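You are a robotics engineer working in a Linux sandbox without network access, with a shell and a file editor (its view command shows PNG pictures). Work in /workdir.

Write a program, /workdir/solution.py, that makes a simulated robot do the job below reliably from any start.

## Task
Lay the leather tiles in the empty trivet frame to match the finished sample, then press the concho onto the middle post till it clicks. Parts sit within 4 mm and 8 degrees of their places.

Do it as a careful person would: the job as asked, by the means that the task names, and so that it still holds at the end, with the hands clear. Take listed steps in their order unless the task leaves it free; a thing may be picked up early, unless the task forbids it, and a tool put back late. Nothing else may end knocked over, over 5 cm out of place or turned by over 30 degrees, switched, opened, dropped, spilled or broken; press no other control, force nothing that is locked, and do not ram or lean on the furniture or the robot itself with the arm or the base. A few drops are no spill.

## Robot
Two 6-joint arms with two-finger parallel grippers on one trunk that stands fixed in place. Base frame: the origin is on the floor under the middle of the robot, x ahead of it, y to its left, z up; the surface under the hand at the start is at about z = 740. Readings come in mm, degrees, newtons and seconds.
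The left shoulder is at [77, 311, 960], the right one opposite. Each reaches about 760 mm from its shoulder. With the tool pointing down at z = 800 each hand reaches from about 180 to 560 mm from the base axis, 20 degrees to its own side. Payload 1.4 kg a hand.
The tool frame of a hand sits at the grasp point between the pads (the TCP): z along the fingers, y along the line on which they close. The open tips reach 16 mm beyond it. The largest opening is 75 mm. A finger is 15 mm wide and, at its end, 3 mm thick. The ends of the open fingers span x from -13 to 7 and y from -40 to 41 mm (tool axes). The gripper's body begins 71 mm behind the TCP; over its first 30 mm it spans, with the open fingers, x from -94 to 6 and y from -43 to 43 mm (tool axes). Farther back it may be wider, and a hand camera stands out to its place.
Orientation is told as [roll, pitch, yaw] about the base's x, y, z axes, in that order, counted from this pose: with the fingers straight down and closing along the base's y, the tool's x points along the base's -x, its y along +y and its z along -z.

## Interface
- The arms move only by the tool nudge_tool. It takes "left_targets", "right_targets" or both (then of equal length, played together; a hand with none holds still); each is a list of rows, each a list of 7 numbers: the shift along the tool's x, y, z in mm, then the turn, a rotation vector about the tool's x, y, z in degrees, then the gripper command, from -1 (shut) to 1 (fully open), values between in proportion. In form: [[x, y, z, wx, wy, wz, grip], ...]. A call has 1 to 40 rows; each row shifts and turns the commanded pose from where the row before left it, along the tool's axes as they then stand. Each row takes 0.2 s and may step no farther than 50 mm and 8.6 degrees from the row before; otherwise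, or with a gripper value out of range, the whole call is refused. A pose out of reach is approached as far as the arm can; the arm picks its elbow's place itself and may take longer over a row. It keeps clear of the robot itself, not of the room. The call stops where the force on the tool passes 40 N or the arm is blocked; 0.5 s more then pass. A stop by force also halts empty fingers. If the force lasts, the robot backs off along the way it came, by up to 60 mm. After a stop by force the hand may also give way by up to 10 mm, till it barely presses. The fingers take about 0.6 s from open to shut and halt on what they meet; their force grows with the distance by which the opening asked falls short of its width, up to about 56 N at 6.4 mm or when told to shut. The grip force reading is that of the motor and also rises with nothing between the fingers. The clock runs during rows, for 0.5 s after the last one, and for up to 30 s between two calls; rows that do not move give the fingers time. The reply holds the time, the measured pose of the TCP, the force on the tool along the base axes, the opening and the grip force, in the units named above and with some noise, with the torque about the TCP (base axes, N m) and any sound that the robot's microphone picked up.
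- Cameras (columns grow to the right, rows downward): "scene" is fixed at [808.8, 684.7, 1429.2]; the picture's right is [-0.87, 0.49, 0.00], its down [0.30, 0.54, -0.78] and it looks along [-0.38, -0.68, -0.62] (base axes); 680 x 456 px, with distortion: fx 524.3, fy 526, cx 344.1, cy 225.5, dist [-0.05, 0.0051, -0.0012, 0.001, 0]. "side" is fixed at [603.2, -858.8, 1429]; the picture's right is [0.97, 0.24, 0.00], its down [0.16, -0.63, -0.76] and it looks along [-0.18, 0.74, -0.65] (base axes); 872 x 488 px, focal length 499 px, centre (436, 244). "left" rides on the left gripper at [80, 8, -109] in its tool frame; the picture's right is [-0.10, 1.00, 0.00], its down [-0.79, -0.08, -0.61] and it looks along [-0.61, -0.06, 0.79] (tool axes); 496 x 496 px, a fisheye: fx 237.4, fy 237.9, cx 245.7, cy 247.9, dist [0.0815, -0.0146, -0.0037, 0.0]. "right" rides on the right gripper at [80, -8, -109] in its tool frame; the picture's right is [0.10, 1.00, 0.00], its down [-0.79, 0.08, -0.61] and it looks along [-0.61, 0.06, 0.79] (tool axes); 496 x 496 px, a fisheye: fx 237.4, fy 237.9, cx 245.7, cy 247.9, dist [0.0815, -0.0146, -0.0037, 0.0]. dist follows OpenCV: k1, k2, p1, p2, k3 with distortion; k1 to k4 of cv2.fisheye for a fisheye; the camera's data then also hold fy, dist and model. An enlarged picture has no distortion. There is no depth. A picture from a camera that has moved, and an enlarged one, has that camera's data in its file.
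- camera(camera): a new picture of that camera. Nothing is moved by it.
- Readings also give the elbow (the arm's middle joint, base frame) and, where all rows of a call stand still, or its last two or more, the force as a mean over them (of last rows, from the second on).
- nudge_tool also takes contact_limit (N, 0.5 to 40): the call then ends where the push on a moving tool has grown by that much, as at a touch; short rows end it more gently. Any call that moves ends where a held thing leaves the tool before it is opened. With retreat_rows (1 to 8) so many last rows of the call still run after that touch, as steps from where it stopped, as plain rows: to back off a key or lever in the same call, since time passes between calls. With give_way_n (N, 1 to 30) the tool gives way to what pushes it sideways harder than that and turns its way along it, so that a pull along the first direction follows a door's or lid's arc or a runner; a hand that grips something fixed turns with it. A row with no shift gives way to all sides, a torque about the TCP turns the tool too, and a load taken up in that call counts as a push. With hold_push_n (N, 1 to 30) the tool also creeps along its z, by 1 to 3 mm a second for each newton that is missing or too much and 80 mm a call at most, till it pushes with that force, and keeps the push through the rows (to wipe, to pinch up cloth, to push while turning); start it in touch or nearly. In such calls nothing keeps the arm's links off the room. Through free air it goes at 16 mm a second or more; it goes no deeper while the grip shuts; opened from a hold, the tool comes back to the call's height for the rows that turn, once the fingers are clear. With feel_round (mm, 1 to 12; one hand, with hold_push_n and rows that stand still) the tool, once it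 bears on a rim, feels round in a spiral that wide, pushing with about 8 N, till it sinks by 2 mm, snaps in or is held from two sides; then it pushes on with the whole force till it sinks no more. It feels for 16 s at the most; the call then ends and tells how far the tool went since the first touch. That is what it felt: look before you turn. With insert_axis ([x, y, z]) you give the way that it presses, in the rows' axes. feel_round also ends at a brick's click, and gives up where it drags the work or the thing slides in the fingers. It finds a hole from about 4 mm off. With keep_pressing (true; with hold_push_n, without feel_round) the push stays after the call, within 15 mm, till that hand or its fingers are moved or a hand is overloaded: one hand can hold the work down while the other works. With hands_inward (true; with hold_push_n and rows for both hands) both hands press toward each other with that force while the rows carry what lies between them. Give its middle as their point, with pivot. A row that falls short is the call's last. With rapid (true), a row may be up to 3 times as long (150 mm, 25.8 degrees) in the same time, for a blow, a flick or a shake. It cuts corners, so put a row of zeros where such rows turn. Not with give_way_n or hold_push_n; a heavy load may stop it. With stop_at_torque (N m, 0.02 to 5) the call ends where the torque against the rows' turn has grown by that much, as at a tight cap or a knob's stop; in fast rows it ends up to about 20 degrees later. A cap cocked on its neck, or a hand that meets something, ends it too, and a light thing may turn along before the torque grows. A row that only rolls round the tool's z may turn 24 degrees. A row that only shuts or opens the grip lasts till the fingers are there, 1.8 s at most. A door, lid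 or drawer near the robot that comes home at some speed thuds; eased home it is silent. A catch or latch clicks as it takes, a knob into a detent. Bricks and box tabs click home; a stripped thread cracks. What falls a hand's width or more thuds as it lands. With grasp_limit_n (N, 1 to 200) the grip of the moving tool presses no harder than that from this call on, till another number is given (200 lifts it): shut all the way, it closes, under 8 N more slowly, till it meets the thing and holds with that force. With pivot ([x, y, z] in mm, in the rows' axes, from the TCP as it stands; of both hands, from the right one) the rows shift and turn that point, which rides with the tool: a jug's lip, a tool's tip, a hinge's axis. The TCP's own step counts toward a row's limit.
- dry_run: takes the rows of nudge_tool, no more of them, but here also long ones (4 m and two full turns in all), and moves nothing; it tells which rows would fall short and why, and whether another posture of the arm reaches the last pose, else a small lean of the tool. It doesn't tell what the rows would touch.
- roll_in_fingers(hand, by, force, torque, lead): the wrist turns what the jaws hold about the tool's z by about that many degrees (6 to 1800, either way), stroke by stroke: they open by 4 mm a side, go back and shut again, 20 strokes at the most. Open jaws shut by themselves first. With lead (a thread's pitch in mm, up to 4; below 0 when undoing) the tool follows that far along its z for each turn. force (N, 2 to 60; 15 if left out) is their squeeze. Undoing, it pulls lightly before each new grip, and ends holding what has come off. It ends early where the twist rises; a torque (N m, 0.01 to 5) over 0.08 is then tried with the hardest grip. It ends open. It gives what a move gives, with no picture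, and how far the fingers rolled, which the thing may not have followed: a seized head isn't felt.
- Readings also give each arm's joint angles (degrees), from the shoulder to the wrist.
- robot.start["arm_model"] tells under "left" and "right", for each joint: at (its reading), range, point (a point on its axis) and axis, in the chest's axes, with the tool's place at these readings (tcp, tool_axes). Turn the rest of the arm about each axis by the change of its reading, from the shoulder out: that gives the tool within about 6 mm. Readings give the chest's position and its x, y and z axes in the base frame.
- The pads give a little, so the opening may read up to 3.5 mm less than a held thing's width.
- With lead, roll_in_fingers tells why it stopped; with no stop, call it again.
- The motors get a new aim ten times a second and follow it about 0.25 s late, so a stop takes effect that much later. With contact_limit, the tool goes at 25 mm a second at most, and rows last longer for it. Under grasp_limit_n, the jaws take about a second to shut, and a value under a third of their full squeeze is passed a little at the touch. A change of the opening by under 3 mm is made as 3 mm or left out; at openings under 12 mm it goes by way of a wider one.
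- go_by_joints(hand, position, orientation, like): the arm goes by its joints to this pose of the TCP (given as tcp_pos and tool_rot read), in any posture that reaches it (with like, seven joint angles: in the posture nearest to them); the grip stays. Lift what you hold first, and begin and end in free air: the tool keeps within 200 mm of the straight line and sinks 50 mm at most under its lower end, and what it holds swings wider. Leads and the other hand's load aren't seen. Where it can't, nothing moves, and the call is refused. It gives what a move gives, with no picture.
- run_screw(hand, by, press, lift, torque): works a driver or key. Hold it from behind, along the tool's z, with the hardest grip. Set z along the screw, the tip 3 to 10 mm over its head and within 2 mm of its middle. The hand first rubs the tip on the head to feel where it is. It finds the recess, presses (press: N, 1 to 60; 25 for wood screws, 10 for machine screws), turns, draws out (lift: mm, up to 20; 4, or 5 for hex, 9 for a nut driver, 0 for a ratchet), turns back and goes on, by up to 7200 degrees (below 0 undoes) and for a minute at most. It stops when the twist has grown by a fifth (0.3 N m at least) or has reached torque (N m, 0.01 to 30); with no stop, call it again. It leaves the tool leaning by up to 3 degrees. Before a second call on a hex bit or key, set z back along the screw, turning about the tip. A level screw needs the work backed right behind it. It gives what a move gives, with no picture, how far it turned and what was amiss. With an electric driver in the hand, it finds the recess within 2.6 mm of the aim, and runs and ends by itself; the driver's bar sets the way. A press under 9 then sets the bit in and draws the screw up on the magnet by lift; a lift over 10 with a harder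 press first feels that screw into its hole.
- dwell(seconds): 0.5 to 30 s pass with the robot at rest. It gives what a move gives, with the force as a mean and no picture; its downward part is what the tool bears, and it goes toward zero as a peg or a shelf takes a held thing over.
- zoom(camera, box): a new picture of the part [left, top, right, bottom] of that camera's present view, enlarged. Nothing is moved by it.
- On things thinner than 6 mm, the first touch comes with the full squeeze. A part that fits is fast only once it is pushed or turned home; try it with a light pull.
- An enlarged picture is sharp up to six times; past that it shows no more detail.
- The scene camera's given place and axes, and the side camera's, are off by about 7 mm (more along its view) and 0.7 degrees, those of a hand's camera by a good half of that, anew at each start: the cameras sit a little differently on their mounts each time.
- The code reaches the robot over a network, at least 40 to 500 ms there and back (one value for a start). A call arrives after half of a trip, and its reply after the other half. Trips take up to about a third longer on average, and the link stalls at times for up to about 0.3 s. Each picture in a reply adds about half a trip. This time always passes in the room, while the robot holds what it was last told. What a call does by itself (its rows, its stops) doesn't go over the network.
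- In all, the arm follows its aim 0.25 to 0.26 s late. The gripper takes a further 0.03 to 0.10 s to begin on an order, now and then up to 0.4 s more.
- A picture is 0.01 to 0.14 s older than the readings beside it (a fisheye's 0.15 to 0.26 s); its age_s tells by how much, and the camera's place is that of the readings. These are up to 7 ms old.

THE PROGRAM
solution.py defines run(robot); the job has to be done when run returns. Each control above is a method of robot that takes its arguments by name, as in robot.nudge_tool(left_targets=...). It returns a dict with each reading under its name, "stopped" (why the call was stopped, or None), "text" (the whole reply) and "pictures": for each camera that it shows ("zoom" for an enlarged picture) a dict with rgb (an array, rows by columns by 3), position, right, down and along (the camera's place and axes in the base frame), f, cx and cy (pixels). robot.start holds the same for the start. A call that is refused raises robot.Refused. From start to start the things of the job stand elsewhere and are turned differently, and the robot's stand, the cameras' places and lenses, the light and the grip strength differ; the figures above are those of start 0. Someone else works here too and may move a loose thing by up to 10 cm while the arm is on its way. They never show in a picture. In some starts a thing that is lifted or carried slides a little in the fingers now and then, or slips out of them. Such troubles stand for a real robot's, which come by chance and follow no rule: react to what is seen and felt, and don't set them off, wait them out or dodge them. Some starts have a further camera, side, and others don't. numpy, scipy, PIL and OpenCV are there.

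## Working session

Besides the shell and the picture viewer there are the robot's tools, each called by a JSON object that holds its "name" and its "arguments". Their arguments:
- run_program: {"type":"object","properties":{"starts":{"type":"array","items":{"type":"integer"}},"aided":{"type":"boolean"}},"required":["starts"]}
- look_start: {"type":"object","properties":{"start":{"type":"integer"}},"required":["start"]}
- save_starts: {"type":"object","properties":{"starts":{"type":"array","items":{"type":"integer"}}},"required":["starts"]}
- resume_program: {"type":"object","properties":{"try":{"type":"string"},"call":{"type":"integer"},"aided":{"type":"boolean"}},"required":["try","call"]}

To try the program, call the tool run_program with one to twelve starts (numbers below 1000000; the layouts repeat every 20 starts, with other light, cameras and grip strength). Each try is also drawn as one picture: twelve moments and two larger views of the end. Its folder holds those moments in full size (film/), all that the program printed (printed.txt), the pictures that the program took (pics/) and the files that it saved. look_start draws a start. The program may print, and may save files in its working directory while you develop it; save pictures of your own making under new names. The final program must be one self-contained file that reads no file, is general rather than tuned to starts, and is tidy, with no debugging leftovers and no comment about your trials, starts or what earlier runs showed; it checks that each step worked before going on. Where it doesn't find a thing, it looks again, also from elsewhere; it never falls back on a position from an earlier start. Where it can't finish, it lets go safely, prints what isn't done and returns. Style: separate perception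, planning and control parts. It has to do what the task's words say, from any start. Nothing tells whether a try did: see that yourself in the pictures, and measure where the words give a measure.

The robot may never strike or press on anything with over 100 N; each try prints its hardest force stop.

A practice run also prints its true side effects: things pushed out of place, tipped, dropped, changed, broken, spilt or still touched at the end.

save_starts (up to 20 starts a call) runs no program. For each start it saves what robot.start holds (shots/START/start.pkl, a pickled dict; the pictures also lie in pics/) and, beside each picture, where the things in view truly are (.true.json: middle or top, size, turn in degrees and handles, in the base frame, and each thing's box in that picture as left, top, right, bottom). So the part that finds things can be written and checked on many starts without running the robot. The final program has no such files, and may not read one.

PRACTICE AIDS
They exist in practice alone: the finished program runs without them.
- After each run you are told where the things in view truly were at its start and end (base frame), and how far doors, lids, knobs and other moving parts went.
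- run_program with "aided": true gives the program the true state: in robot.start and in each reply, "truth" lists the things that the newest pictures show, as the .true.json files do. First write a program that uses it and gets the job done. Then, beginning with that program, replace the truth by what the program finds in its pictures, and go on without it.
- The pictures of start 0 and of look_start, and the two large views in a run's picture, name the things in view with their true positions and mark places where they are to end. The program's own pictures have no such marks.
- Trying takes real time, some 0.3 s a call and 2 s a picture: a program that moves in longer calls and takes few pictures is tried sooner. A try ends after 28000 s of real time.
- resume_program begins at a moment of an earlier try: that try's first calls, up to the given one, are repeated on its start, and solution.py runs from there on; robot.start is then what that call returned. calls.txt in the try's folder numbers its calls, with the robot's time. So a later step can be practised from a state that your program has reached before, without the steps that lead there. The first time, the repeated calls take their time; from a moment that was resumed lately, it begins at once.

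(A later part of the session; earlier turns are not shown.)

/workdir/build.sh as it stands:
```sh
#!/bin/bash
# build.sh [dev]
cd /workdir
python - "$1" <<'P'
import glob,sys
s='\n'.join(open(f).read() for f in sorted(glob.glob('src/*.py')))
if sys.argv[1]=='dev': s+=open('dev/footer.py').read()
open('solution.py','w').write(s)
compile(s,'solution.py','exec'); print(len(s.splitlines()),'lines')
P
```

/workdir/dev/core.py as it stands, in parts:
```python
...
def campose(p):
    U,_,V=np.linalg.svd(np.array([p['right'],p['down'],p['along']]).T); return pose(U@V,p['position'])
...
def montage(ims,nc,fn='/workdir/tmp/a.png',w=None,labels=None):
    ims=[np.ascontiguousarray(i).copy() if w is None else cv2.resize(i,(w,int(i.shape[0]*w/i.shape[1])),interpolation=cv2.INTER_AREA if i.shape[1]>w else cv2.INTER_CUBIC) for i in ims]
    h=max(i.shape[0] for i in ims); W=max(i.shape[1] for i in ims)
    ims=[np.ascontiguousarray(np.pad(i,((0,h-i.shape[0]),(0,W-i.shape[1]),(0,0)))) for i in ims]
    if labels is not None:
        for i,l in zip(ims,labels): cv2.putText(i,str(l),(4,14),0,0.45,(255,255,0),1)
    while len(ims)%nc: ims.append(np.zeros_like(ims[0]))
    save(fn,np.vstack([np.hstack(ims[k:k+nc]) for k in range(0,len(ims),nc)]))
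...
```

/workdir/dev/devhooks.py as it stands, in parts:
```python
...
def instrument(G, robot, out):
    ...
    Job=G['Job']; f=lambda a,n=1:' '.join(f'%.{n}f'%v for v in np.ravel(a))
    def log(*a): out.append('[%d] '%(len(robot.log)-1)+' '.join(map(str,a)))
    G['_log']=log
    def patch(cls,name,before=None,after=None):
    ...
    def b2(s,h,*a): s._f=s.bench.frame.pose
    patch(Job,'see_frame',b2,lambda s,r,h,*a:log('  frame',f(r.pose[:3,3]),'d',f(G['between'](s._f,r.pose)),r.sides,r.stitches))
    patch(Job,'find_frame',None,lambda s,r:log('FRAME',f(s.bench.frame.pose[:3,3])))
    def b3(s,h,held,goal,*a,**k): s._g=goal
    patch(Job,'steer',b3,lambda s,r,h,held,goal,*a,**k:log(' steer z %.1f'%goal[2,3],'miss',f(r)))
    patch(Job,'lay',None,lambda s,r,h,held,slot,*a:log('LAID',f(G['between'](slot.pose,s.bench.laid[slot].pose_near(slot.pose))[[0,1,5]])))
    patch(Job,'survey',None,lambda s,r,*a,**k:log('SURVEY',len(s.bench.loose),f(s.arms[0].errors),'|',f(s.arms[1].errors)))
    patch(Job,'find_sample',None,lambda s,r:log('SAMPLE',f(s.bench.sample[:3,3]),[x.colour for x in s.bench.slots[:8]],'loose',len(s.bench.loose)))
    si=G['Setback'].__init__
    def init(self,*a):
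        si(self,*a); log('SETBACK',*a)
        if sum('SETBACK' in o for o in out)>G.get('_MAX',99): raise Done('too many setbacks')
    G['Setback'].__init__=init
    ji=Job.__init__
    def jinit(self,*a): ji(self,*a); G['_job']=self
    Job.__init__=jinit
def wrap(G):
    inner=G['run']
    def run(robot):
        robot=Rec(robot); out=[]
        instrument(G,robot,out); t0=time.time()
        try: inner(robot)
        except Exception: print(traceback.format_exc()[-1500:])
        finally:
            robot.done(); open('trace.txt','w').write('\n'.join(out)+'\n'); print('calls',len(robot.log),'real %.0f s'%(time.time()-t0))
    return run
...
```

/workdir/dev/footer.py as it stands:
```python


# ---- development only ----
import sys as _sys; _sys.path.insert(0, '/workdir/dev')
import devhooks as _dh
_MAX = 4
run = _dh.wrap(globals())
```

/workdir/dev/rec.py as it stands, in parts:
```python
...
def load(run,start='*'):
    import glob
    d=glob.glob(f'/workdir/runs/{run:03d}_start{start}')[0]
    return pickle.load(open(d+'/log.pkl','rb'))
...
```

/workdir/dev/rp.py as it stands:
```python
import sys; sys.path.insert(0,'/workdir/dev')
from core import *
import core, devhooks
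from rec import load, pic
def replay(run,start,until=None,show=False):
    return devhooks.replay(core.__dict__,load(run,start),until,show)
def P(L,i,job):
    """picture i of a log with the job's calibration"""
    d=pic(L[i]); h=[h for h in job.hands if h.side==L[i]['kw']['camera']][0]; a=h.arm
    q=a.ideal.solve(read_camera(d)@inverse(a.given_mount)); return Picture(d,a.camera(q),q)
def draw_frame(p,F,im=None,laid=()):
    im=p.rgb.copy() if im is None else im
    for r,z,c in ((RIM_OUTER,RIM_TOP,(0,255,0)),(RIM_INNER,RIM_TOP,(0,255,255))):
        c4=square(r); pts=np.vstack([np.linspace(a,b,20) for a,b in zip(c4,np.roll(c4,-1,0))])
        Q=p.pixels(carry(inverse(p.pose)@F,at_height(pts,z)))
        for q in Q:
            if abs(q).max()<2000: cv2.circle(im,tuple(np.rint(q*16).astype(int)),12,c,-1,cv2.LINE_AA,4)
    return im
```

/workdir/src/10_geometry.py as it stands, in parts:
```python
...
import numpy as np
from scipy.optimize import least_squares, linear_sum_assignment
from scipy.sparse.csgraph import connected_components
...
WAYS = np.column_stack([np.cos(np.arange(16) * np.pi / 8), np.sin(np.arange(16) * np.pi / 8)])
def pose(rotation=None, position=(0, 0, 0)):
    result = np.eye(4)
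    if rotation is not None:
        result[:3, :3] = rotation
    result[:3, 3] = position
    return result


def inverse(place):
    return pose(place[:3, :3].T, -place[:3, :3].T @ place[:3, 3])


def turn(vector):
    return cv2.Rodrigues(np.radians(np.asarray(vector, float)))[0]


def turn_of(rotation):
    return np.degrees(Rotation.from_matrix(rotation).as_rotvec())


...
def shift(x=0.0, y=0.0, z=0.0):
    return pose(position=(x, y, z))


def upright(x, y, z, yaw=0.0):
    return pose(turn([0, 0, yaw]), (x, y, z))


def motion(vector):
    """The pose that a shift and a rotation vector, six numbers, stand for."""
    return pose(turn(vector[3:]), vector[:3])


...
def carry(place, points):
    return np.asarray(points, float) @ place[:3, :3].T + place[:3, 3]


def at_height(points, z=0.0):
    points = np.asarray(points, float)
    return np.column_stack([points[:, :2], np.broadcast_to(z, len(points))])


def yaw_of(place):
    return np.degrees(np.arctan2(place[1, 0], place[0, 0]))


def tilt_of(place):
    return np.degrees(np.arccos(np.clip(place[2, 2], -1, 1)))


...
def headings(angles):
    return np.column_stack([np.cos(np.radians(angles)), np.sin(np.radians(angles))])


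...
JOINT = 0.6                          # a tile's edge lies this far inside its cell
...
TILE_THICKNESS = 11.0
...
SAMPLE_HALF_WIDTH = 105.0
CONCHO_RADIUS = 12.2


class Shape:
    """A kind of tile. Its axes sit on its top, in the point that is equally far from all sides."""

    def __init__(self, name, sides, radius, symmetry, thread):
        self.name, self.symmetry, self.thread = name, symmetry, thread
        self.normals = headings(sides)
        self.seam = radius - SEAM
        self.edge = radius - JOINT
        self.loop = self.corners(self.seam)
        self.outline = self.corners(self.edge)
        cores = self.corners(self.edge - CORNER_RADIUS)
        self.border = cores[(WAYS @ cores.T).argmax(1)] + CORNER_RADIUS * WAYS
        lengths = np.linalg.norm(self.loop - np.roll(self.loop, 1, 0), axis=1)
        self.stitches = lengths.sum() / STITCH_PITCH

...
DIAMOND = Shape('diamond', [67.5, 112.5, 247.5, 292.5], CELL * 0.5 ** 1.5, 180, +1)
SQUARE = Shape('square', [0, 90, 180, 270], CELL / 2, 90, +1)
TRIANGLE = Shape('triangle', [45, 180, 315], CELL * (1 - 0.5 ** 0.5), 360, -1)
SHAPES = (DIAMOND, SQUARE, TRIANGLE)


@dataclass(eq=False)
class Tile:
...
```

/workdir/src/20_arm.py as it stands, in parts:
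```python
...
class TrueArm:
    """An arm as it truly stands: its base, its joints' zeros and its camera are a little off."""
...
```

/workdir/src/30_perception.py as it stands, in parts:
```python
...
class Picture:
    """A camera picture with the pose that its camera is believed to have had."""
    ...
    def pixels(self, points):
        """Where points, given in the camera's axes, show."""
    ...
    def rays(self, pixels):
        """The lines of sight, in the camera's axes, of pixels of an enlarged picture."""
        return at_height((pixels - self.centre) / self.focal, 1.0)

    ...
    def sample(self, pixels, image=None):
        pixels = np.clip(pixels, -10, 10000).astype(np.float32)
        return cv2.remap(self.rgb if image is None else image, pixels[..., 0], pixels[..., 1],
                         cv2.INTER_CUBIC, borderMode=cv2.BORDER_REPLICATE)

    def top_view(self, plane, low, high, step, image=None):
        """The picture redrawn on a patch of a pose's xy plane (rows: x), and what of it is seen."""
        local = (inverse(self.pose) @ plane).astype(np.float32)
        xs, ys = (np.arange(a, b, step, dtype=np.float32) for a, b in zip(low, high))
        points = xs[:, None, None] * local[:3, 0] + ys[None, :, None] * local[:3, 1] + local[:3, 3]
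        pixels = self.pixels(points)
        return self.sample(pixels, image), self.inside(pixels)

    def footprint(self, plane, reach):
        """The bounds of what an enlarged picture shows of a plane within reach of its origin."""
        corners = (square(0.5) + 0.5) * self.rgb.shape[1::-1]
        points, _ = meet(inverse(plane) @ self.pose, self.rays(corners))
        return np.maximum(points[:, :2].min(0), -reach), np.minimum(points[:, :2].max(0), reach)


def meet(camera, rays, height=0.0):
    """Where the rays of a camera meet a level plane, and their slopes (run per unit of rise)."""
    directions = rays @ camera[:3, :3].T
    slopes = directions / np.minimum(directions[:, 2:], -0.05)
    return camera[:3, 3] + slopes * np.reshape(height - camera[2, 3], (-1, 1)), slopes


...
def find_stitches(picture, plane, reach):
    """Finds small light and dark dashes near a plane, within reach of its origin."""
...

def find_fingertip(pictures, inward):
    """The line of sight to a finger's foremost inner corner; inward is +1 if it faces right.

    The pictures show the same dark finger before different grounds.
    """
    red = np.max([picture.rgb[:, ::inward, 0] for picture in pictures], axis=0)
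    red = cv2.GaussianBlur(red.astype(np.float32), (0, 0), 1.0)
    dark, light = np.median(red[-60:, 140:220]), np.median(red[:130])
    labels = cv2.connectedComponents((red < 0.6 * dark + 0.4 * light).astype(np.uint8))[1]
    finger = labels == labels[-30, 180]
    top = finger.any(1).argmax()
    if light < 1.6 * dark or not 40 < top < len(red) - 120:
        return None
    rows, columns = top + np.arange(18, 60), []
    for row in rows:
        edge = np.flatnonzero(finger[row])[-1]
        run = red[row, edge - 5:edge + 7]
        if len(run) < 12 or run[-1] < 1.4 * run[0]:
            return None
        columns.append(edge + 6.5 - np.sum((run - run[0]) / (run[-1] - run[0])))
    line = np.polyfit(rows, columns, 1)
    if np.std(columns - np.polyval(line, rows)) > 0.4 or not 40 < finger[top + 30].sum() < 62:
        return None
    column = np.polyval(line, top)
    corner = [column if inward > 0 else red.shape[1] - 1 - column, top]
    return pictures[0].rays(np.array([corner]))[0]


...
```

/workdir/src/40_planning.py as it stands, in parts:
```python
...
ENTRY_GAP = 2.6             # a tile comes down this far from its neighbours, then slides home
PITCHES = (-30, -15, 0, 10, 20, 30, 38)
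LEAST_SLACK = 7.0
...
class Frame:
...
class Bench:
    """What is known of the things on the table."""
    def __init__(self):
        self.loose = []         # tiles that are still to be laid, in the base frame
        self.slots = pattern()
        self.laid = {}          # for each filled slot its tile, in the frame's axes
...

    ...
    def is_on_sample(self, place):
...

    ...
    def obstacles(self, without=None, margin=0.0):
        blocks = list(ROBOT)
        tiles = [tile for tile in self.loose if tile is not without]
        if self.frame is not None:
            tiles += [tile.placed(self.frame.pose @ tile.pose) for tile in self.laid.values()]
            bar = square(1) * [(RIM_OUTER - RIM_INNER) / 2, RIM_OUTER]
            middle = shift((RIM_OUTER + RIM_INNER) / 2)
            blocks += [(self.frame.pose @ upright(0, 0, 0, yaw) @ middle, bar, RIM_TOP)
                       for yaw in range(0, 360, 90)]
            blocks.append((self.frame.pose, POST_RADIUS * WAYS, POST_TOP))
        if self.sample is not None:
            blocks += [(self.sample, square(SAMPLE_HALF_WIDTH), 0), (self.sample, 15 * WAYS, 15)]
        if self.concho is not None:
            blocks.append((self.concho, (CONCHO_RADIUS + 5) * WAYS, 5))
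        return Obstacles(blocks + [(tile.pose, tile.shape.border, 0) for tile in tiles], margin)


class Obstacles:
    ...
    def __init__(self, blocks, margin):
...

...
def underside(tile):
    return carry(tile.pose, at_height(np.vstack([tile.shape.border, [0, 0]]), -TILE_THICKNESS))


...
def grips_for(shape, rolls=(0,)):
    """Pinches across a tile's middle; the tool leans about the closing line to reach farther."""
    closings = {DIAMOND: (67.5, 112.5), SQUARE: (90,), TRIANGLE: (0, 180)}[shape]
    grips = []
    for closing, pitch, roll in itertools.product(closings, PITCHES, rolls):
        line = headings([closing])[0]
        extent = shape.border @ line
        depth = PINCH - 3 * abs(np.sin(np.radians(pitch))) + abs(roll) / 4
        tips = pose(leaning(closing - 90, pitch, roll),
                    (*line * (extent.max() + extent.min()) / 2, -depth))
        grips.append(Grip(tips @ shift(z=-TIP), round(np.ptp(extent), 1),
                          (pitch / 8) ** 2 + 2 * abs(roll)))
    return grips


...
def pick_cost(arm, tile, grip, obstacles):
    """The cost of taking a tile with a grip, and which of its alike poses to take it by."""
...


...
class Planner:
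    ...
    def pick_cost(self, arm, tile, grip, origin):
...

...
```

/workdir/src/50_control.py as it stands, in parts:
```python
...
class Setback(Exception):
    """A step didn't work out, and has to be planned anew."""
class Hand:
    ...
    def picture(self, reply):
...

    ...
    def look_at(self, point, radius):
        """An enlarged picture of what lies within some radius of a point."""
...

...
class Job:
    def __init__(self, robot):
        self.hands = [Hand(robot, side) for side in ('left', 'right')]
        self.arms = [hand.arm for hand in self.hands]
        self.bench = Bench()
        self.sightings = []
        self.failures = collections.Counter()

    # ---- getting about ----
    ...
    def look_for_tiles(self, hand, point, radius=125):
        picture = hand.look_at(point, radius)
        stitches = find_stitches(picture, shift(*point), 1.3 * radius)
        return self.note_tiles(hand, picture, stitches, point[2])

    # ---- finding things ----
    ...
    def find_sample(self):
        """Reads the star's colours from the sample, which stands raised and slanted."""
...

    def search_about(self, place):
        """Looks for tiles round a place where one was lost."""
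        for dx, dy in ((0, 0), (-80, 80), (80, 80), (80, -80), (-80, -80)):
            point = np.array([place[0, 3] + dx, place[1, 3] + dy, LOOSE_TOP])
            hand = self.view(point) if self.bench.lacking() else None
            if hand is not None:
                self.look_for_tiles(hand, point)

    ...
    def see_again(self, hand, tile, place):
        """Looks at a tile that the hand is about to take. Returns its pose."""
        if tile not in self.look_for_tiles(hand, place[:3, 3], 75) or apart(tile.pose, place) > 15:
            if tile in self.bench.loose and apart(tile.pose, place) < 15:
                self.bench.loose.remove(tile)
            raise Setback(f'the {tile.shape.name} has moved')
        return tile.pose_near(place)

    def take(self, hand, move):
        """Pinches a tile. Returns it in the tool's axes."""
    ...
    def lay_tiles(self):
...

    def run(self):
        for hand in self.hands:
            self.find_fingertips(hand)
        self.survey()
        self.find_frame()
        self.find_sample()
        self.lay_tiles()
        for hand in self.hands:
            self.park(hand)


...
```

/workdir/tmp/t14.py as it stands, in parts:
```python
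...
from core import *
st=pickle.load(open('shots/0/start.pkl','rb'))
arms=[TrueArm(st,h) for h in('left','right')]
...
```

View /workdir/tmp/a.png

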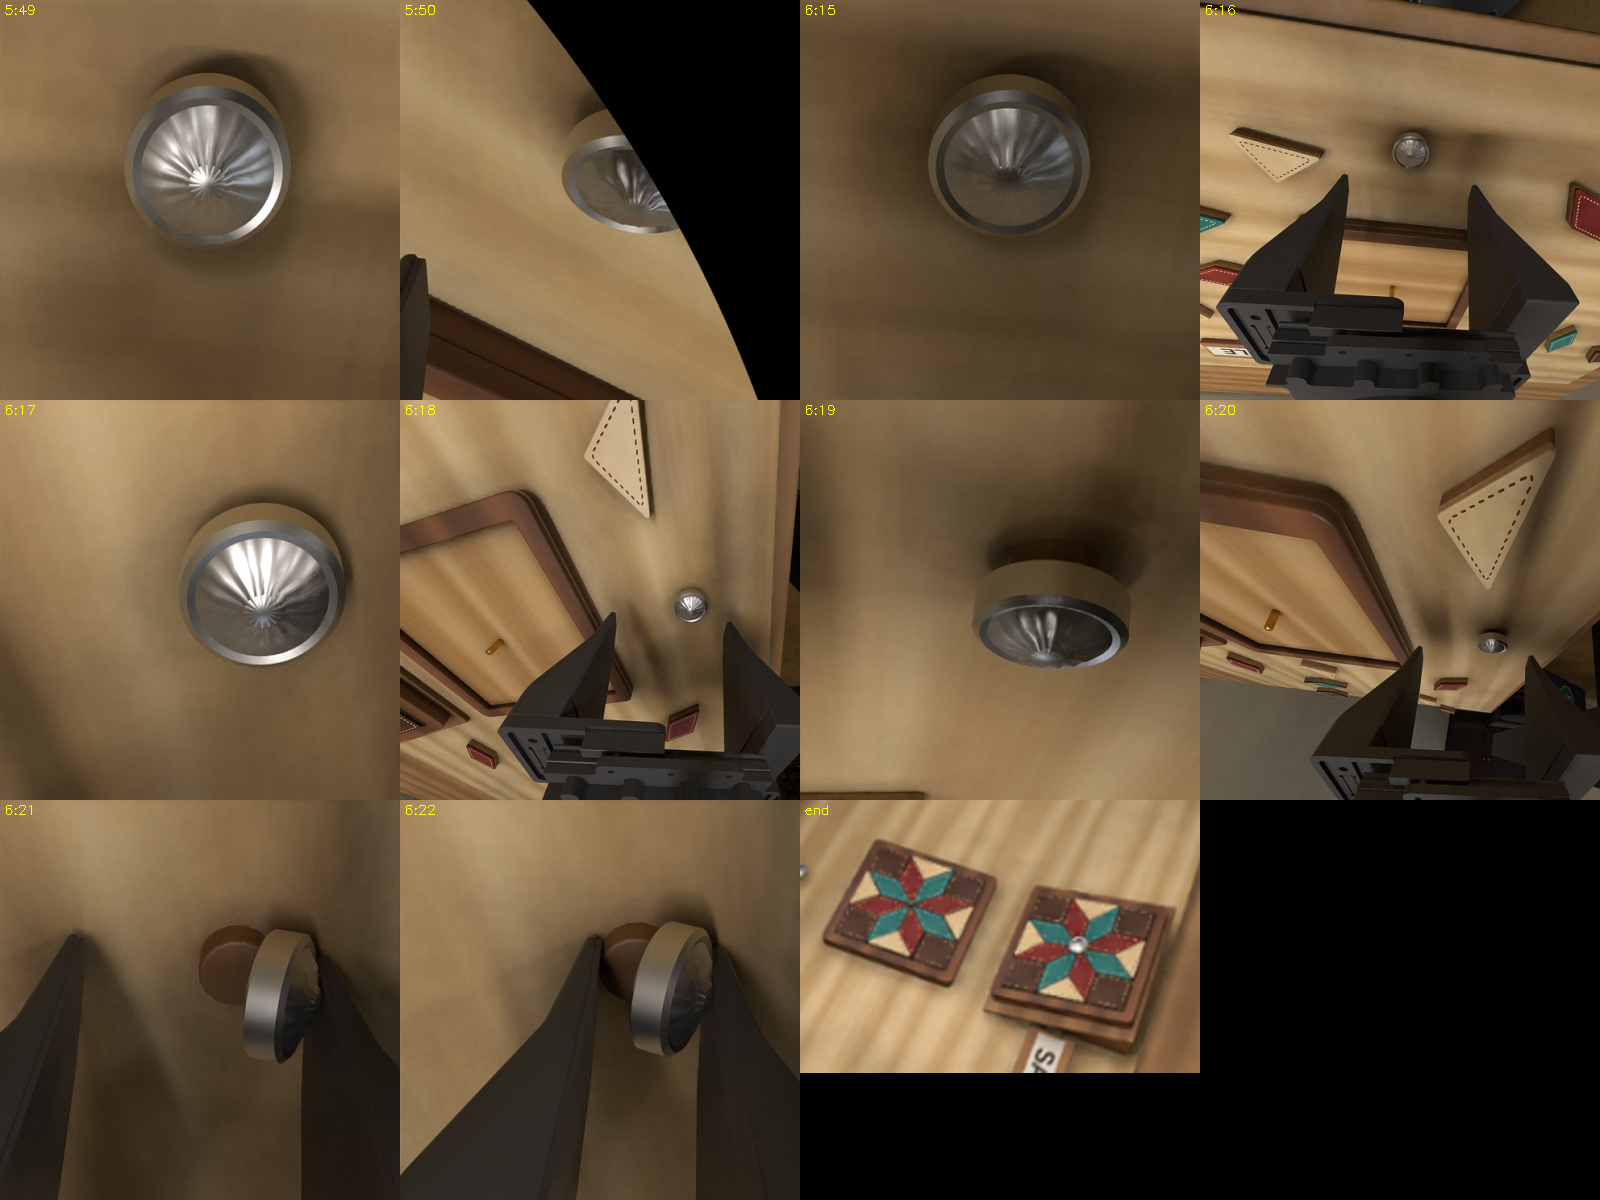

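```bash
cd /workdir && cat > tmp/c2.py <<'E'
import sys; sys.path.insert(0,'/workdir/dev')
from rp import *
from scipy.optimize import minimize
Ps=[]
for run,idx in ((5,(49,)),(6,(15,17,19))):
    L=load(run,0); Z=[l for l in L if 'pic' in l]
    for i in idx:
        p=dict(Z[i]['pic']); p['rgb']=p['rgb'] if p['rgb'].ndim==3 else cv2.imdecode(p['rgb'],1); Ps.append(Picture(p,campose(p)))
cen=np.array([[208,167],[209,162],[262,198],[250,232]])*496/400
rad=np.array([75,73,75,72])*496/400
U=headings(np.arange(0,360,3.))
ims=[]
for p,c,r in zip(Ps,cen,rad):
    ray=p.rays(c[None])[0]; X=carry(p.pose,ray*p.focal[0]*11/r)
    img=cv2.GaussianBlur(np.log(p.rgb.astype(np.float32)+15),(0,0),1.2)
    def prof(T,rs,zs):
        pts=np.concatenate([U[:,None]*np.array(rs)[None,:,None],np.broadcast_to(np.array(zs,float)[None,:,None],(len(U),len(rs),1))],-1)
        return p.sample(p.pixels(carry(inverse(p.pose)@T,pts)),img)
    def score(v,d=0.2):
        T=shift(*X)@motion([*v[:5],0]); rs=np.array([v[5],11])
        return -np.sqrt(np.linalg.norm(prof(T,rs+d,[0,0])-prof(T,rs-d,[0,0]),axis=-1)+1e-3).mean()
    best=min((minimize(score,np.r_[np.random.randn(3)*[1,1,3],0,0,9.8],args=(0.3,),method='Nelder-Mead',options=dict(initial_simplex=None,xatol=0.01,fatol=1e-5,maxfev=1500,adaptive=True)) for _ in range(1)),key=lambda r:r.fun)
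    res=[]
    for _ in range(14):
        v0=np.r_[np.random.randn(2)*0.8,0,np.random.randn(2)*2,9.8]
        dd=np.random.randn()*3; v0[:3]+=dd*p.pose[:3,2]
        S=np.vstack([v0,v0+np.diag([.5,.5,.5,2,2,.2])])
        res.append(minimize(score,v0,args=(0.2,),method='Nelder-Mead',options=dict(initial_simplex=S,xatol=0.005,fatol=1e-6,maxfev=1200)))
    b=min(res,key=lambda r:r.fun); v=b.x; T=shift(*X)@motion([*v[:5],0]); print(T[:3,3],v[3:],b.fun)
    im=cv2.resize(p.rgb,None,fx=3,fy=3,interpolation=cv2.INTER_CUBIC)
    for rr,z in((v[5],0),(11,0),(12,-1),(12,-8),(8,-8),(8,-14),(0.01,3)):
        for q in p.pixels(carry(inverse(p.pose)@T,at_height(U[::3]*rr,z))): cv2.circle(im,tuple(np.rint((q*3+1)*16).astype(int)),20,(0,255,0) if rr!=8 else (255,0,0),-1,cv2.LINE_AA,4)
    q=np.rint(c*3).astype(int); ims.append(im[max(q[1]-450,0):q[1]+300,q[0]-370:q[0]+370])
montage(ims,2)
E
python tmp/c2.py
```

```text
[ 258.34 -105.13  758.4 ] [1.37 3.06 9.73] -0.6548445224761963
[ 258.35 -104.7   757.19] [1.   2.97 9.76] -0.6489812135696411
[ 256.32 -103.68  756.8 ] [0.48 2.63 9.7 ] -0.6752036809921265
[ 256.79 -100.12  758.95] [0.76 3.09 9.84] -0.6032475233078003
```

View /workdir/tmp/a.png

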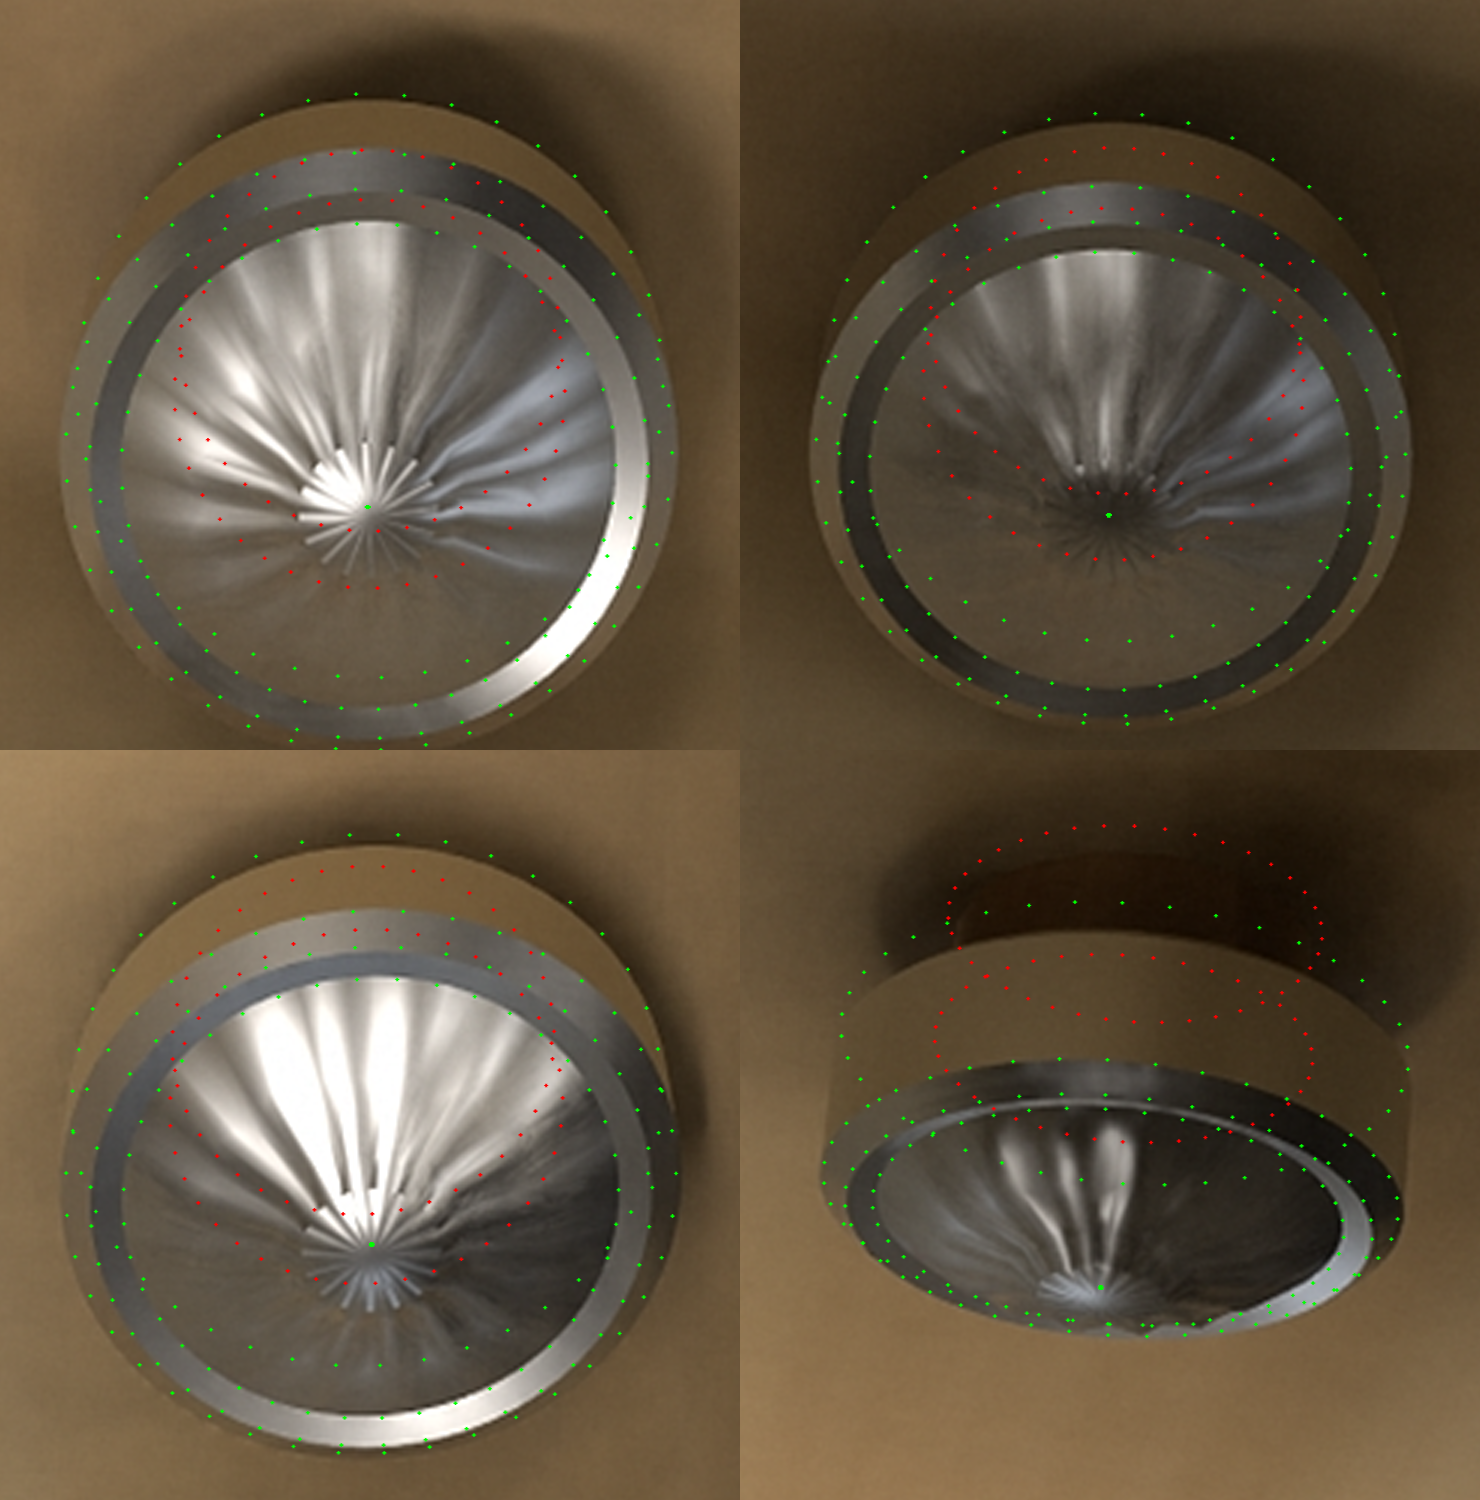

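```bash
cd /workdir && cat > tmp/c3.py <<'E'
import sys; sys.path.insert(0,'/workdir/dev')
from rp import *
from scipy.optimize import minimize
Ps=[]
for run,idx in ((5,(49,)),(6,(15,17,19))):
    L=load(run,0); Z=[l for l in L if 'pic' in l]
    for i in idx:
        p=dict(Z[i]['pic']); p['rgb']=p['rgb'] if p['rgb'].ndim==3 else cv2.imdecode(p['rgb'],1); Ps.append(Picture(p,campose(p)))
T0=[pose(turn([1.4,3,0]),[258.34,-105.13,758.4]),pose(turn([1,3,0]),[258.35,-104.7,757.19]),pose(turn([.5,2.6,0]),[256.32,-103.68,756.8]),pose(turn([.76,3,0]),[256.79,-100.12,758.95])]
U=headings(np.arange(0,360,3.))
imgs=[cv2.GaussianBlur(np.log(p.rgb.astype(np.float32)+15),(0,0),1.0) for p in Ps]
def sc(k,T,rings,d=0.12):
    p=Ps[k]; out=0
    rs,zs=np.array(rings).T
    def prof(rs):
        pts=np.concatenate([U[:,None]*rs[None,:,None],np.broadcast_to(zs[None,:,None],(len(U),len(rs),1))],-1)
        return p.sample(p.pixels(carry(inverse(p.pose)@T,pts)),imgs[k])
    return -np.sqrt(np.linalg.norm(prof(rs+d)-prof(rs-d),axis=-1)+1e-3).mean()
g=np.array([9.8,-.5,12.2,-1.1,-7])
R=lambda g:[(g[0],g[1]),(11,0),(g[2],g[3]),(g[2],g[4])]
def nm(f,x0,s): return minimize(f,x0,method='Nelder-Mead',options=dict(initial_simplex=np.vstack([x0,x0+np.diag(s)]),xatol=0.003,fatol=1e-6,maxfev=1000)).x
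for it in range(6):
    for k in range(4):
        v=nm(lambda v:sc(k,T0[k]@motion([*v,0]),R(g)[:3],0.2 if it<2 else 0.12),np.zeros(5),[.2,.2,.3,1,1]); T0[k]=T0[k]@motion([*v,0])
    g=nm(lambda g:sum(sc(k,T0[k],R(g),0.2 if it<2 else 0.12) for k in range(4)),g,[.1,.2,.1,.2,.3]); print(g,[T[:3,3].round(1) for T in T0],[turn_of(T[:3,:3]).round(1) for T in T0])
E
python tmp/c3.py | tail -2
```

```text
[ 9.75 -0.41 12.22 -1.04 -6.71] [array([ 258.4, -105.1,  758.6]), array([ 258.2, -104.7,  757.8]), array([ 256.3, -103.5,  756.8]), array([256.7, -99.8, 759. ])] [array([1.1, 3.3, 0. ]), array([0.9, 3.3, 0. ]), array([0.1, 2.7, 0. ]), array([0.7, 3.1, 0. ])]
[ 9.75 -0.41 12.22 -1.04 -6.71] [array([ 258.4, -105.1,  758.6]), array([ 258.2, -104.7,  757.8]), array([ 256.3, -103.5,  756.8]), array([256.7, -99.8, 759. ])] [array([1.1, 3.3, 0. ]), array([0.9, 3.3, 0. ]), array([0.1, 2.7, 0. ]), array([0.7, 3.1, 0. ])]
```

```bash
cd /workdir && python - <<'E'
import re
p='src/10_geometry.py'; s=open(p).read()
s=s.replace("CONCHO_RADIUS = 12.2\n","""CONCHO_RADIUS = 12.2
CONCHO_RINGS = CONCHO_RADIUS * np.array([[0.8, -0.033], [0.9, 0.0], [1.0, -0.085]])  # radius, height
CONCHO_THICKNESS = 6.7               # from the crest of its border down
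CONCHO_TOP = 762.0                   # expected height of that crest where it lies ready
""")
s=s.replace("from scipy.optimize import least_squares, linear_sum_assignment","from scipy.optimize import least_squares, linear_sum_assignment, minimize")
open(p,'w').write(s)
p='src/30_perception.py'; s=open(p).read()
s=s.replace('''def find_fingertip(pictures''','''def spot_concho(picture, plane, reach):
    """Looks for a grey disc amid yellowish wood. Returns a score and its pose."""
    step = 1.0
    low, high = picture.footprint(plane, reach)
    if (high - low).min() < 40:
        return 0.0, plane
    view, seen = picture.top_view(plane, low, high, step)
    view = np.log(cv2.blur(view, (3, 3)).astype(np.float32) + 8)
    greyness = np.where(seen, view[..., 2] - view[..., 0], np.nan)
    inside, outside = (np.sort([np.roll(greyness, offset, (0, 1))
                                for offset in np.rint(WAYS * radius / step).astype(int)], axis=0)
                       for radius in (7, 17))
    score = np.nan_to_num(inside[3] - outside[-3])
    spot = low + step * np.array(np.unravel_index(score.argmax(), score.shape))
    return score.max(), plane @ shift(*spot)


def fit_concho(picture, guess, doubt):
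    """Fits the rings of the concho's border to a picture. Returns its pose and how well they fit."""
    image = cv2.GaussianBlur(np.log(picture.rgb.astype(np.float32) + 15), (0, 0), 1.0)
    spokes = np.tile(headings(np.arange(0, 360, 6)), (len(CONCHO_RINGS), 1))
    radii, heights = np.repeat(CONCHO_RINGS, len(spokes) // len(CONCHO_RINGS), axis=0).T

    def contrast(place, width, offsets=np.zeros((1, 3))):
        sides = [at_height(spokes * (radii + side)[:, None], heights) + offsets[:, None]
                 for side in (-width, width)]
        inner, outer = (picture.sample(picture.pixels(carry(inverse(picture.pose) @ place, points)),
                                       image) for points in sides)
        return np.sqrt(np.linalg.norm(outer - inner, axis=-1))

    steps = np.arange(-doubt, doubt + 0.1, 0.35)
    offsets = at_height(list(itertools.product(steps, steps)))
    place = guess @ shift(*offsets[contrast(guess, 0.3, offsets).mean(1).argmax()])
    sight = (inverse(place) @ picture.pose)[:3, 3]
    ways = np.diag([0.3, 0.3, 0, 2, 2, 0])[:5]
    ways[2, :3] = 2 * sight / np.linalg.norm(sight)
    for width in (0.4, 0.25, 0.15):
        best = minimize(lambda step: -contrast(place @ motion(step @ ways), width).mean(), np.zeros(5),
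                        method='Nelder-Mead', options={'initial_simplex': np.eye(6, 5, -1),
                                                       'xatol': 0.03, 'fatol': 1e-4})
        place = place @ motion(best.x @ ways)
    radii = radii + 0.6
    between_rings = contrast(place, 0.15)
    radii = radii - 0.6
    return place, np.mean(contrast(place, 0.15) > 1.15 * between_rings)


def find_fingertip(pictures''')
open(p,'w').write(s)
E
cat > tmp/c4.py <<'E'
import sys; sys.path.insert(0,'/workdir/dev')
from rp import *
for s in (3,12):
    L=load(12,s); job=replay(12,s,86); ims=[];lab=[]
    for i in range(1,87):
        if L[i]['name']!='zoom': continue
        p=P(L,i,job)
        if p.focal[0]>1200: continue
        c,_=meet(p.pose,p.rays(np.array([[248.,248]])),762)
        t0=time.time(); sc,T=spot_concho(p,shift(*c[0]),160); t1=time.time()
        if sc>0.12:
            F,q=fit_concho(p,T,4); print(s,i,round(sc,2),T[:3,3],F[:3,3],round(tilt_of(F),1),round(q,2),round(t1-t0,2),round(time.time()-t1,2))
E
python tmp/c4.py
```

```text
3 35 0.39 [474.5  158.13 762.  ] [466.08 165.36 786.54] 16.4 0.33 0.02 0.06
3 37 0.22 [477.12 157.3  762.  ] [470.87 161.46 770.98] 7.9 0.37 0.02 0.06
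3 45 0.33 [544.49   9.35 762.  ] [548.56  10.35 761.77] 3.7 0.44 0.02 0.06
3 47 0.35 [193.21  -5.12 762.  ] [196.52  -7.97 762.02] 6.4 0.75 0.02 0.06
3 54 0.14 [ 634.09 -365.74  762.  ] [ 632.44 -366.8   762.61] 2.0 0.36 0.02 0.05
3 62 0.23 [ 537.19 -440.06  762.  ] [ 545.22 -442.64  758.09] 4.6 0.41 0.02 0.06
3 64 0.13 [ 284.93 -241.35  762.  ] [ 286.58 -248.37  766.  ] 16.1 0.39 0.02 0.06
3 68 0.15 [ 426.81 -243.01  762.  ] [ 422.1  -243.74  771.88] 11.6 0.41 0.02 0.06
3 74 0.13 [600.41 -20.53 762.  ] [602.2  -15.67 764.27] 0.4 0.48 0.02 0.06
3 78 0.44 [465.8  149.76 762.  ] [462.89 144.88 765.21] 3.1 0.38 0.02 0.05
3 80 0.37 [195.28  -6.91 762.  ] [194.11  -6.58 755.57] 5.2 0.86 0.03 0.07
12 29 0.25 [334.35 333.87 762.  ] [337.81 332.45 765.57] 4.3 0.51 0.02 0.05
12 31 0.38 [329.13 329.02 762.  ] [324.96 324.98 766.26] 4.0 0.36 0.02 0.06
12 33 0.34 [213.92  42.13 762.  ] [215.77  40.95 762.59] 1.5 0.41 0.02 0.05
12 39 0.18 [684.43  67.5  762.  ] [671.95  77.6  770.09] 21.2 0.38 0.02 0.07
12 41 0.18 [677.85  96.41 762.  ] [669.74  93.2  766.8 ] 2.9 0.48 0.02 0.06
12 47 0.3 [213.47  37.19 762.  ] [214.54  36.88 760.15] 7.2 0.67 0.02 0.06
12 62 0.22 [ 525.49 -423.47  762.  ] [ 528.94 -423.25  763.19] 2.3 0.39 0.02 0.06
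12 64 0.14 [ 205.85 -257.91  762.  ] [ 202.13 -260.11  764.49] 5.9 0.41 0.03 0.05
12 66 0.23 [ 290.42 -145.06  762.  ] [ 288.23 -152.58  771.44] 14.7 0.38 0.02 0.05
12 68 0.3 [ 439.98 -140.32  762.  ] [ 432.76 -147.44  780.12] 10.1 0.31 0.02 0.06
12 70 0.19 [ 441.6 -139.3  762. ] [ 438.63 -144.87  766.28] 2.2 0.48 0.02 0.05
12 78 0.16 [ 428.18 -132.68  762.  ] [ 427.86 -128.19  770.97] 12.2 0.39 0.03 0.07
12 80 0.41 [200.39  46.36 762.  ] [201.56  44.7  759.72] 2.1 0.73 0.02 0.06
12 85 0.34 [215.61  40.97 762.  ] [215.67  36.93 757.38] 3.3 0.58 0.02 0.05
```

```bash
cd /workdir && python - <<'E'
p='src/30_perception.py'; s=open(p).read()
old=s[s.index("    view = np.log(cv2.blur(view, (3, 3))"):s.index("    spot = low + step * np.array(np.unravel_index")]
new='''    red, green, blue = cv2.split(np.log(cv2.blur(view, (3, 3)).astype(np.float32) + 8))
    blueness = np.where(seen, blue - red, np.nan)
    greyness = blueness - 3 * np.maximum(green - red - 0.05, 0)
    inside, outside = (np.sort([np.roll(image, offset, (0, 1))
                                for offset in np.rint(WAYS * radius / step).astype(int)], axis=0)
                       for image, radius in ((greyness, 7), (blueness, 17)))
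    score = np.nan_to_num(inside[3] - outside[-3])
'''
s=s.replace(old,new); open(p,'w').write(s)
E
sed -i 's/if sc>0.12/if sc>0.09/' tmp/c4.py; python tmp/c4.py
```

```text
3 41 0.1 [696.22 129.81 762.  ] [696.42 124.55 765.66] 2.9 0.4 0.02 0.07
3 47 0.35 [193.21  -5.12 762.  ] [196.52  -7.97 762.02] 6.4 0.75 0.02 0.06
3 54 0.14 [ 634.09 -365.74  762.  ] [ 632.44 -366.8   762.61] 2.0 0.36 0.02 0.06
3 62 0.23 [ 537.19 -440.06  762.  ] [ 545.22 -442.64  758.09] 4.6 0.41 0.02 0.07
3 78 0.11 [423.8  -95.24 762.  ] [423.97 -93.26 782.53] 3.1 0.36 0.02 0.06
3 80 0.37 [195.28  -6.91 762.  ] [194.11  -6.58 755.57] 5.2 0.86 0.02 0.07
3 86 0.1 [ 588.91 -129.39  762.  ] [ 579.62 -125.96  768.45] 16.5 0.42 0.02 0.06
12 33 0.34 [213.92  42.13 762.  ] [215.77  40.95 762.59] 1.5 0.41 0.02 0.05
12 47 0.3 [213.47  37.19 762.  ] [214.54  36.88 760.15] 7.2 0.67 0.02 0.06
12 62 0.22 [ 525.49 -423.47  762.  ] [ 528.94 -423.25  763.19] 2.3 0.39 0.02 0.06
12 80 0.41 [200.39  46.36 762.  ] [201.56  44.7  759.72] 2.1 0.73 0.02 0.05
12 85 0.34 [215.61  40.97 762.  ] [215.67  36.93 757.38] 3.3 0.58 0.02 0.06
```

```bash
cd /workdir && python - <<'E'
def sub(p,a,b,n=1):
    s=open(p).read(); assert a in s,(p,a); open(p,'w').write(s.replace(a,b) if n==0 else s.replace(a,b,n))
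g='src/10_geometry.py'
sub(g,'''    def __init__(self, name, sides, radius, symmetry, thread):
        self.name, self.symmetry, self.thread = name, symmetry, thread
''','''    def __init__(self, name, sides, radius, symmetry, thread, thickness=TILE_THICKNESS):
        self.name, self.symmetry, self.thread, self.thickness = name, symmetry, thread, thickness
''')
sub(g,"SHAPES = (DIAMOND, SQUARE, TRIANGLE)\n","SHAPES = (DIAMOND, SQUARE, TRIANGLE)\nCONCHO = Shape('concho', range(0, 360, 15), CONCHO_RADIUS + JOINT, 15, 0, CONCHO_THICKNESS)\n")
p='src/40_planning.py'
sub(p,"PITCHES = (-30, -15, 0,","PITCHES = (-30, -22, -15, 0,")
sub(p,'''        if self.concho is not None:
            blocks.append((self.concho, (CONCHO_RADIUS + 5) * WAYS, 5))
''','''        if self.concho not in (None, without):
            blocks.append((self.concho.pose, (CONCHO_RADIUS + 4) * WAYS, 4))
''')
sub(p,"np.vstack([tile.shape.border, [0, 0]]), -TILE_THICKNESS))","np.vstack([tile.shape.border, [0, 0]]), -tile.shape.thickness))")
sub(p,"SQUARE: (90,), TRIANGLE: (0, 180)}[shape]","TRIANGLE: (0, 180)}.get(shape, (90,))")
c='src/50_control.py'
sub(c,'''        stitches = find_stitches(picture, shift(*point), 1.3 * radius)
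''','''        stitches = find_stitches(picture, shift(*point), 1.3 * radius)
        self.glints.append(spot_concho(picture, shift(*point[:2], CONCHO_TOP), 1.3 * radius))
''')
sub(c,"        self.sightings = []\n","        self.sightings = []\n        self.glints = []        # scores and places of what may be the concho\n")
sub(c,'''    def search_about(self''','''    def see_concho(self, hand, guess, doubt):
        """Measures the concho near where it is thought to be. Returns it, or None."""
        picture = hand.look_at(guess[:3, 3], 30)
        place, quality = fit_concho(picture, guess, doubt)
        return Tile(CONCHO, place, quality=quality) if quality > 0.62 else None

    def find_concho(self):
        """Takes a close look at each glint, the clearest first."""
        glints, self.glints = sorted(self.glints, key=lambda glint: -glint[0]), []
        for score, place in glints[:8]:
            hand = self.view(place[:3, 3], distance=220) if score > 0.12 else None
            if hand is None or self.bench.is_on_sample(place):
                continue
            place = spot_concho(hand.look_at(place[:3, 3], 60), place, 60)[1]
            self.bench.concho = self.see_concho(hand, place, 5)
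            if self.bench.concho is not None:
                return
        raise Setback('the concho is not found')

    def search_about(self''')
sub(c,'''        """Looks at a tile that the hand is about to take. Returns its pose."""
''','''        """Looks at a tile that the hand is about to take. Returns its pose."""
        if tile.shape is CONCHO:
            seen = self.see_concho(hand, place, 6)
            if seen is None:
                raise Setback('the concho has moved')
            tile.pose = seen.pose
            return tile.pose
''')
sub(c,'''        self.bench.loose.remove(tile)
        if tilt_of(place) < 3''','''        if tile.shape is CONCHO:
            self.bench.concho = None
        else:
            self.bench.loose.remove(tile)
        if tilt_of(place) < 3''')
sub(c,'''        self.find_sample()
        self.lay_tiles()
''','''        self.find_sample()
        self.find_concho()
        self.lay_tiles()
        self.fit_concho()
''')
sub(c,'''    def run(self):
        for hand''','''    def fit_concho(self):
        pass

    def run(self):
        for hand''')
d='dev/devhooks.py'
sub(d,"    si=G['Setback'].__init__","""    patch(Job,'see_concho',None,lambda s,r,h,g,*a:log('  concho',r and (f(r.pose[:3,3])+' tilt %.1f q %.2f d '%(G['tilt_of'](r.pose),r.quality)+f(G['between'](g,r.pose)))))
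    patch(Job,'find_concho',None,lambda s,r:log('CONCHO',f(s.bench.concho.pose[:3,3]),'from frame',f((G['inverse'](s.bench.frame.pose)@s.bench.concho.pose)[:3,3])))
    if isinstance(robot,Rec):
        for name in ('take','fit_concho','press','lay'):
            patch(Job,name,lambda s,*a,name=name,**k:save_ckpt(G,robot,(s,name,a),'ckpt_%d.pkl'%(len(robot.log)-1+G.get('_base',0))))
    si=G['Setback'].__init__""")
sub(d,"def wrap(G):","""def _names(G): return {k:v for k,v in G.items() if (isinstance(v,type) and v.__module__==G['__name__']) or isinstance(v,G['Shape'])}
def save_ckpt(G,robot,obj,fn):
    ids={id(v):k for k,v in _names(G).items()}; ids[id(robot)]='robot'
    class P(pickle.Pickler):
        def persistent_id(s,o): return ids.get(id(o))
    P(open(fn,'wb')).dump(obj)
def load_ckpt(G,robot,fn):
    class U(pickle.Unpickler):
        def persistent_load(s,k): return robot if k=='robot' else G[k]
    return U(open(fn,'rb')).load()
def wrap(G):""")
sub(d,"        try: inner(robot)\n","""        try:
            if G.get('_RESUME'):
                d,n=G['_RESUME']; G['_base']=n; job,name,args=load_ckpt(G,robot,f'/workdir/runs/{d}/ckpt_{n}.pkl'); G['_job']=job
                G['_resume'](job,name,args)
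            else: inner(robot)
""")
sub(d,"out.append('[%d] '%(len(robot.log)-1)","out.append('[%d] '%(len(robot.log)-1)")
sub('build.sh',"if sys.argv[1]=='dev': s+=open('dev/footer.py').read()","if sys.argv[1]=='dev': s+=open('dev/footer.py').read()+(open(sys.argv[2]).read() if sys.argv[2] else '')")
sub('build.sh','python - "$1"','python - "$1" "$2"')
sub('dev/footer.py','_MAX = 4','_MAX = 6')
E
./build.sh dev
cat > tmp/c5.py <<'E'
import sys; sys.path.insert(0,'/workdir/dev')
from core import *
st=pickle.load(open('shots/0/start.pkl','rb'))
arms=[TrueArm(st,h) for h in('left','right')]
print(arms[0].ideal.low,arms[0].ideal.high,arms[0].ideal.base)
for x,y in itertools.product((190,197,205,215,250),(-100,0)):
    b=Bench(); b.frame=Frame(upright(x+163,y,768)); b.sample=pose(turn([0,-14,0]),(x+383,y,790)); b.concho=Tile(CONCHO,shift(x,y,762))
    out=[]
    for a in arms:
        for g in grips_for(CONCHO):
            c,pl=pick_cost(a,b.concho,g,b.obstacles(b.concho))
            if c<np.inf: out.append('%s%d:y%d(%.0f)'%('LR'[arms.index(a)],round(np.degrees(np.arcsin(g.pose[0,2]))),round(yaw_of(pl)),c))
    print(x,y,*out)
E
python tmp/c5.py
```

```text
1610 lines
[-148.  -88.   24.  -88.    2. -118.] [173. 118. 175.  88. 178. 118.] [ 60.  300.1]
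190 -100 L-30:y0(5) L30:y-165(7) L38:y-165(7) R-30:y0(3)
190 0 L-30:y0(3) L30:y-165(10) R-30:y0(3) R30:y165(10)
197 -100 L-30:y15(3) L-22:y15(3) L30:y-165(4) L38:y-150(4) R-30:y0(2) R-22:y0(2) R-15:y45(17) R30:y150(13) R38:y135(15)
197 0 L-30:y0(3) L-22:y0(2) L-15:y-45(18) L30:y-165(7) L38:y-150(5) R-30:y0(3) R-22:y0(2) R-15:y45(18) R30:y165(7) R38:y150(5)
205 -100 L-30:y30(2) L-22:y15(2) L-15:y-15(4) L20:y-165(11) L30:y-150(4) L38:y-150(3) R-30:y-15(2) R-22:y0(2) R-15:y30(3) R30:y150(7) R38:y135(4)
205 0 L-30:y15(2) L-22:y15(2) L-15:y-15(2) L20:y-165(12) L30:y-150(4) L38:y-135(3) R-30:y-15(2) R-22:y-15(2) R-15:y30(3) R20:y165(12) R30:y150(4) R38:y135(3)
215 -100 L-30:y30(2) L-22:y30(2) L-15:y15(2) L0:y-45(5) L10:y180(12) L20:y-165(4) L30:y-150(2) L38:y-135(2) R-30:y-30(2) R-22:y-15(2) R-15:y-15(2) R20:y150(8) R30:y135(4) R38:y120(3)
215 0 L-30:y30(2) L-22:y30(2) L-15:y15(2) L0:y-45(5) L20:y-165(5) L30:y-150(3) L38:y-135(2) R-30:y-30(2) R-22:y-30(2) R-15:y-15(2) R20:y165(5) R30:y150(3) R38:y135(2)
250 -100 L-30:y30(2) L-22:y30(2) L-15:y30(2) L0:y-90(2) L10:y-90(2) L20:y-90(1) L30:y-90(1) L38:y-90(1) R-30:y-45(2) R-22:y-45(1) R-15:y-30(2) R0:y90(1) R10:y90(2) R20:y90(2) R30:y120(2) R38:y105(2)
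250 0 L-30:y30(2) L-22:y30(2) L-15:y30(2) L0:y-90(2) L10:y-90(1) L20:y-90(1) L30:y-90(2) L38:y-105(2) R-30:y-30(2) R-22:y-30(2) R-15:y-30(2) R0:y90(2) R10:y90(1) R20:y90(1) R30:y90(2) R38:y105(2)
```

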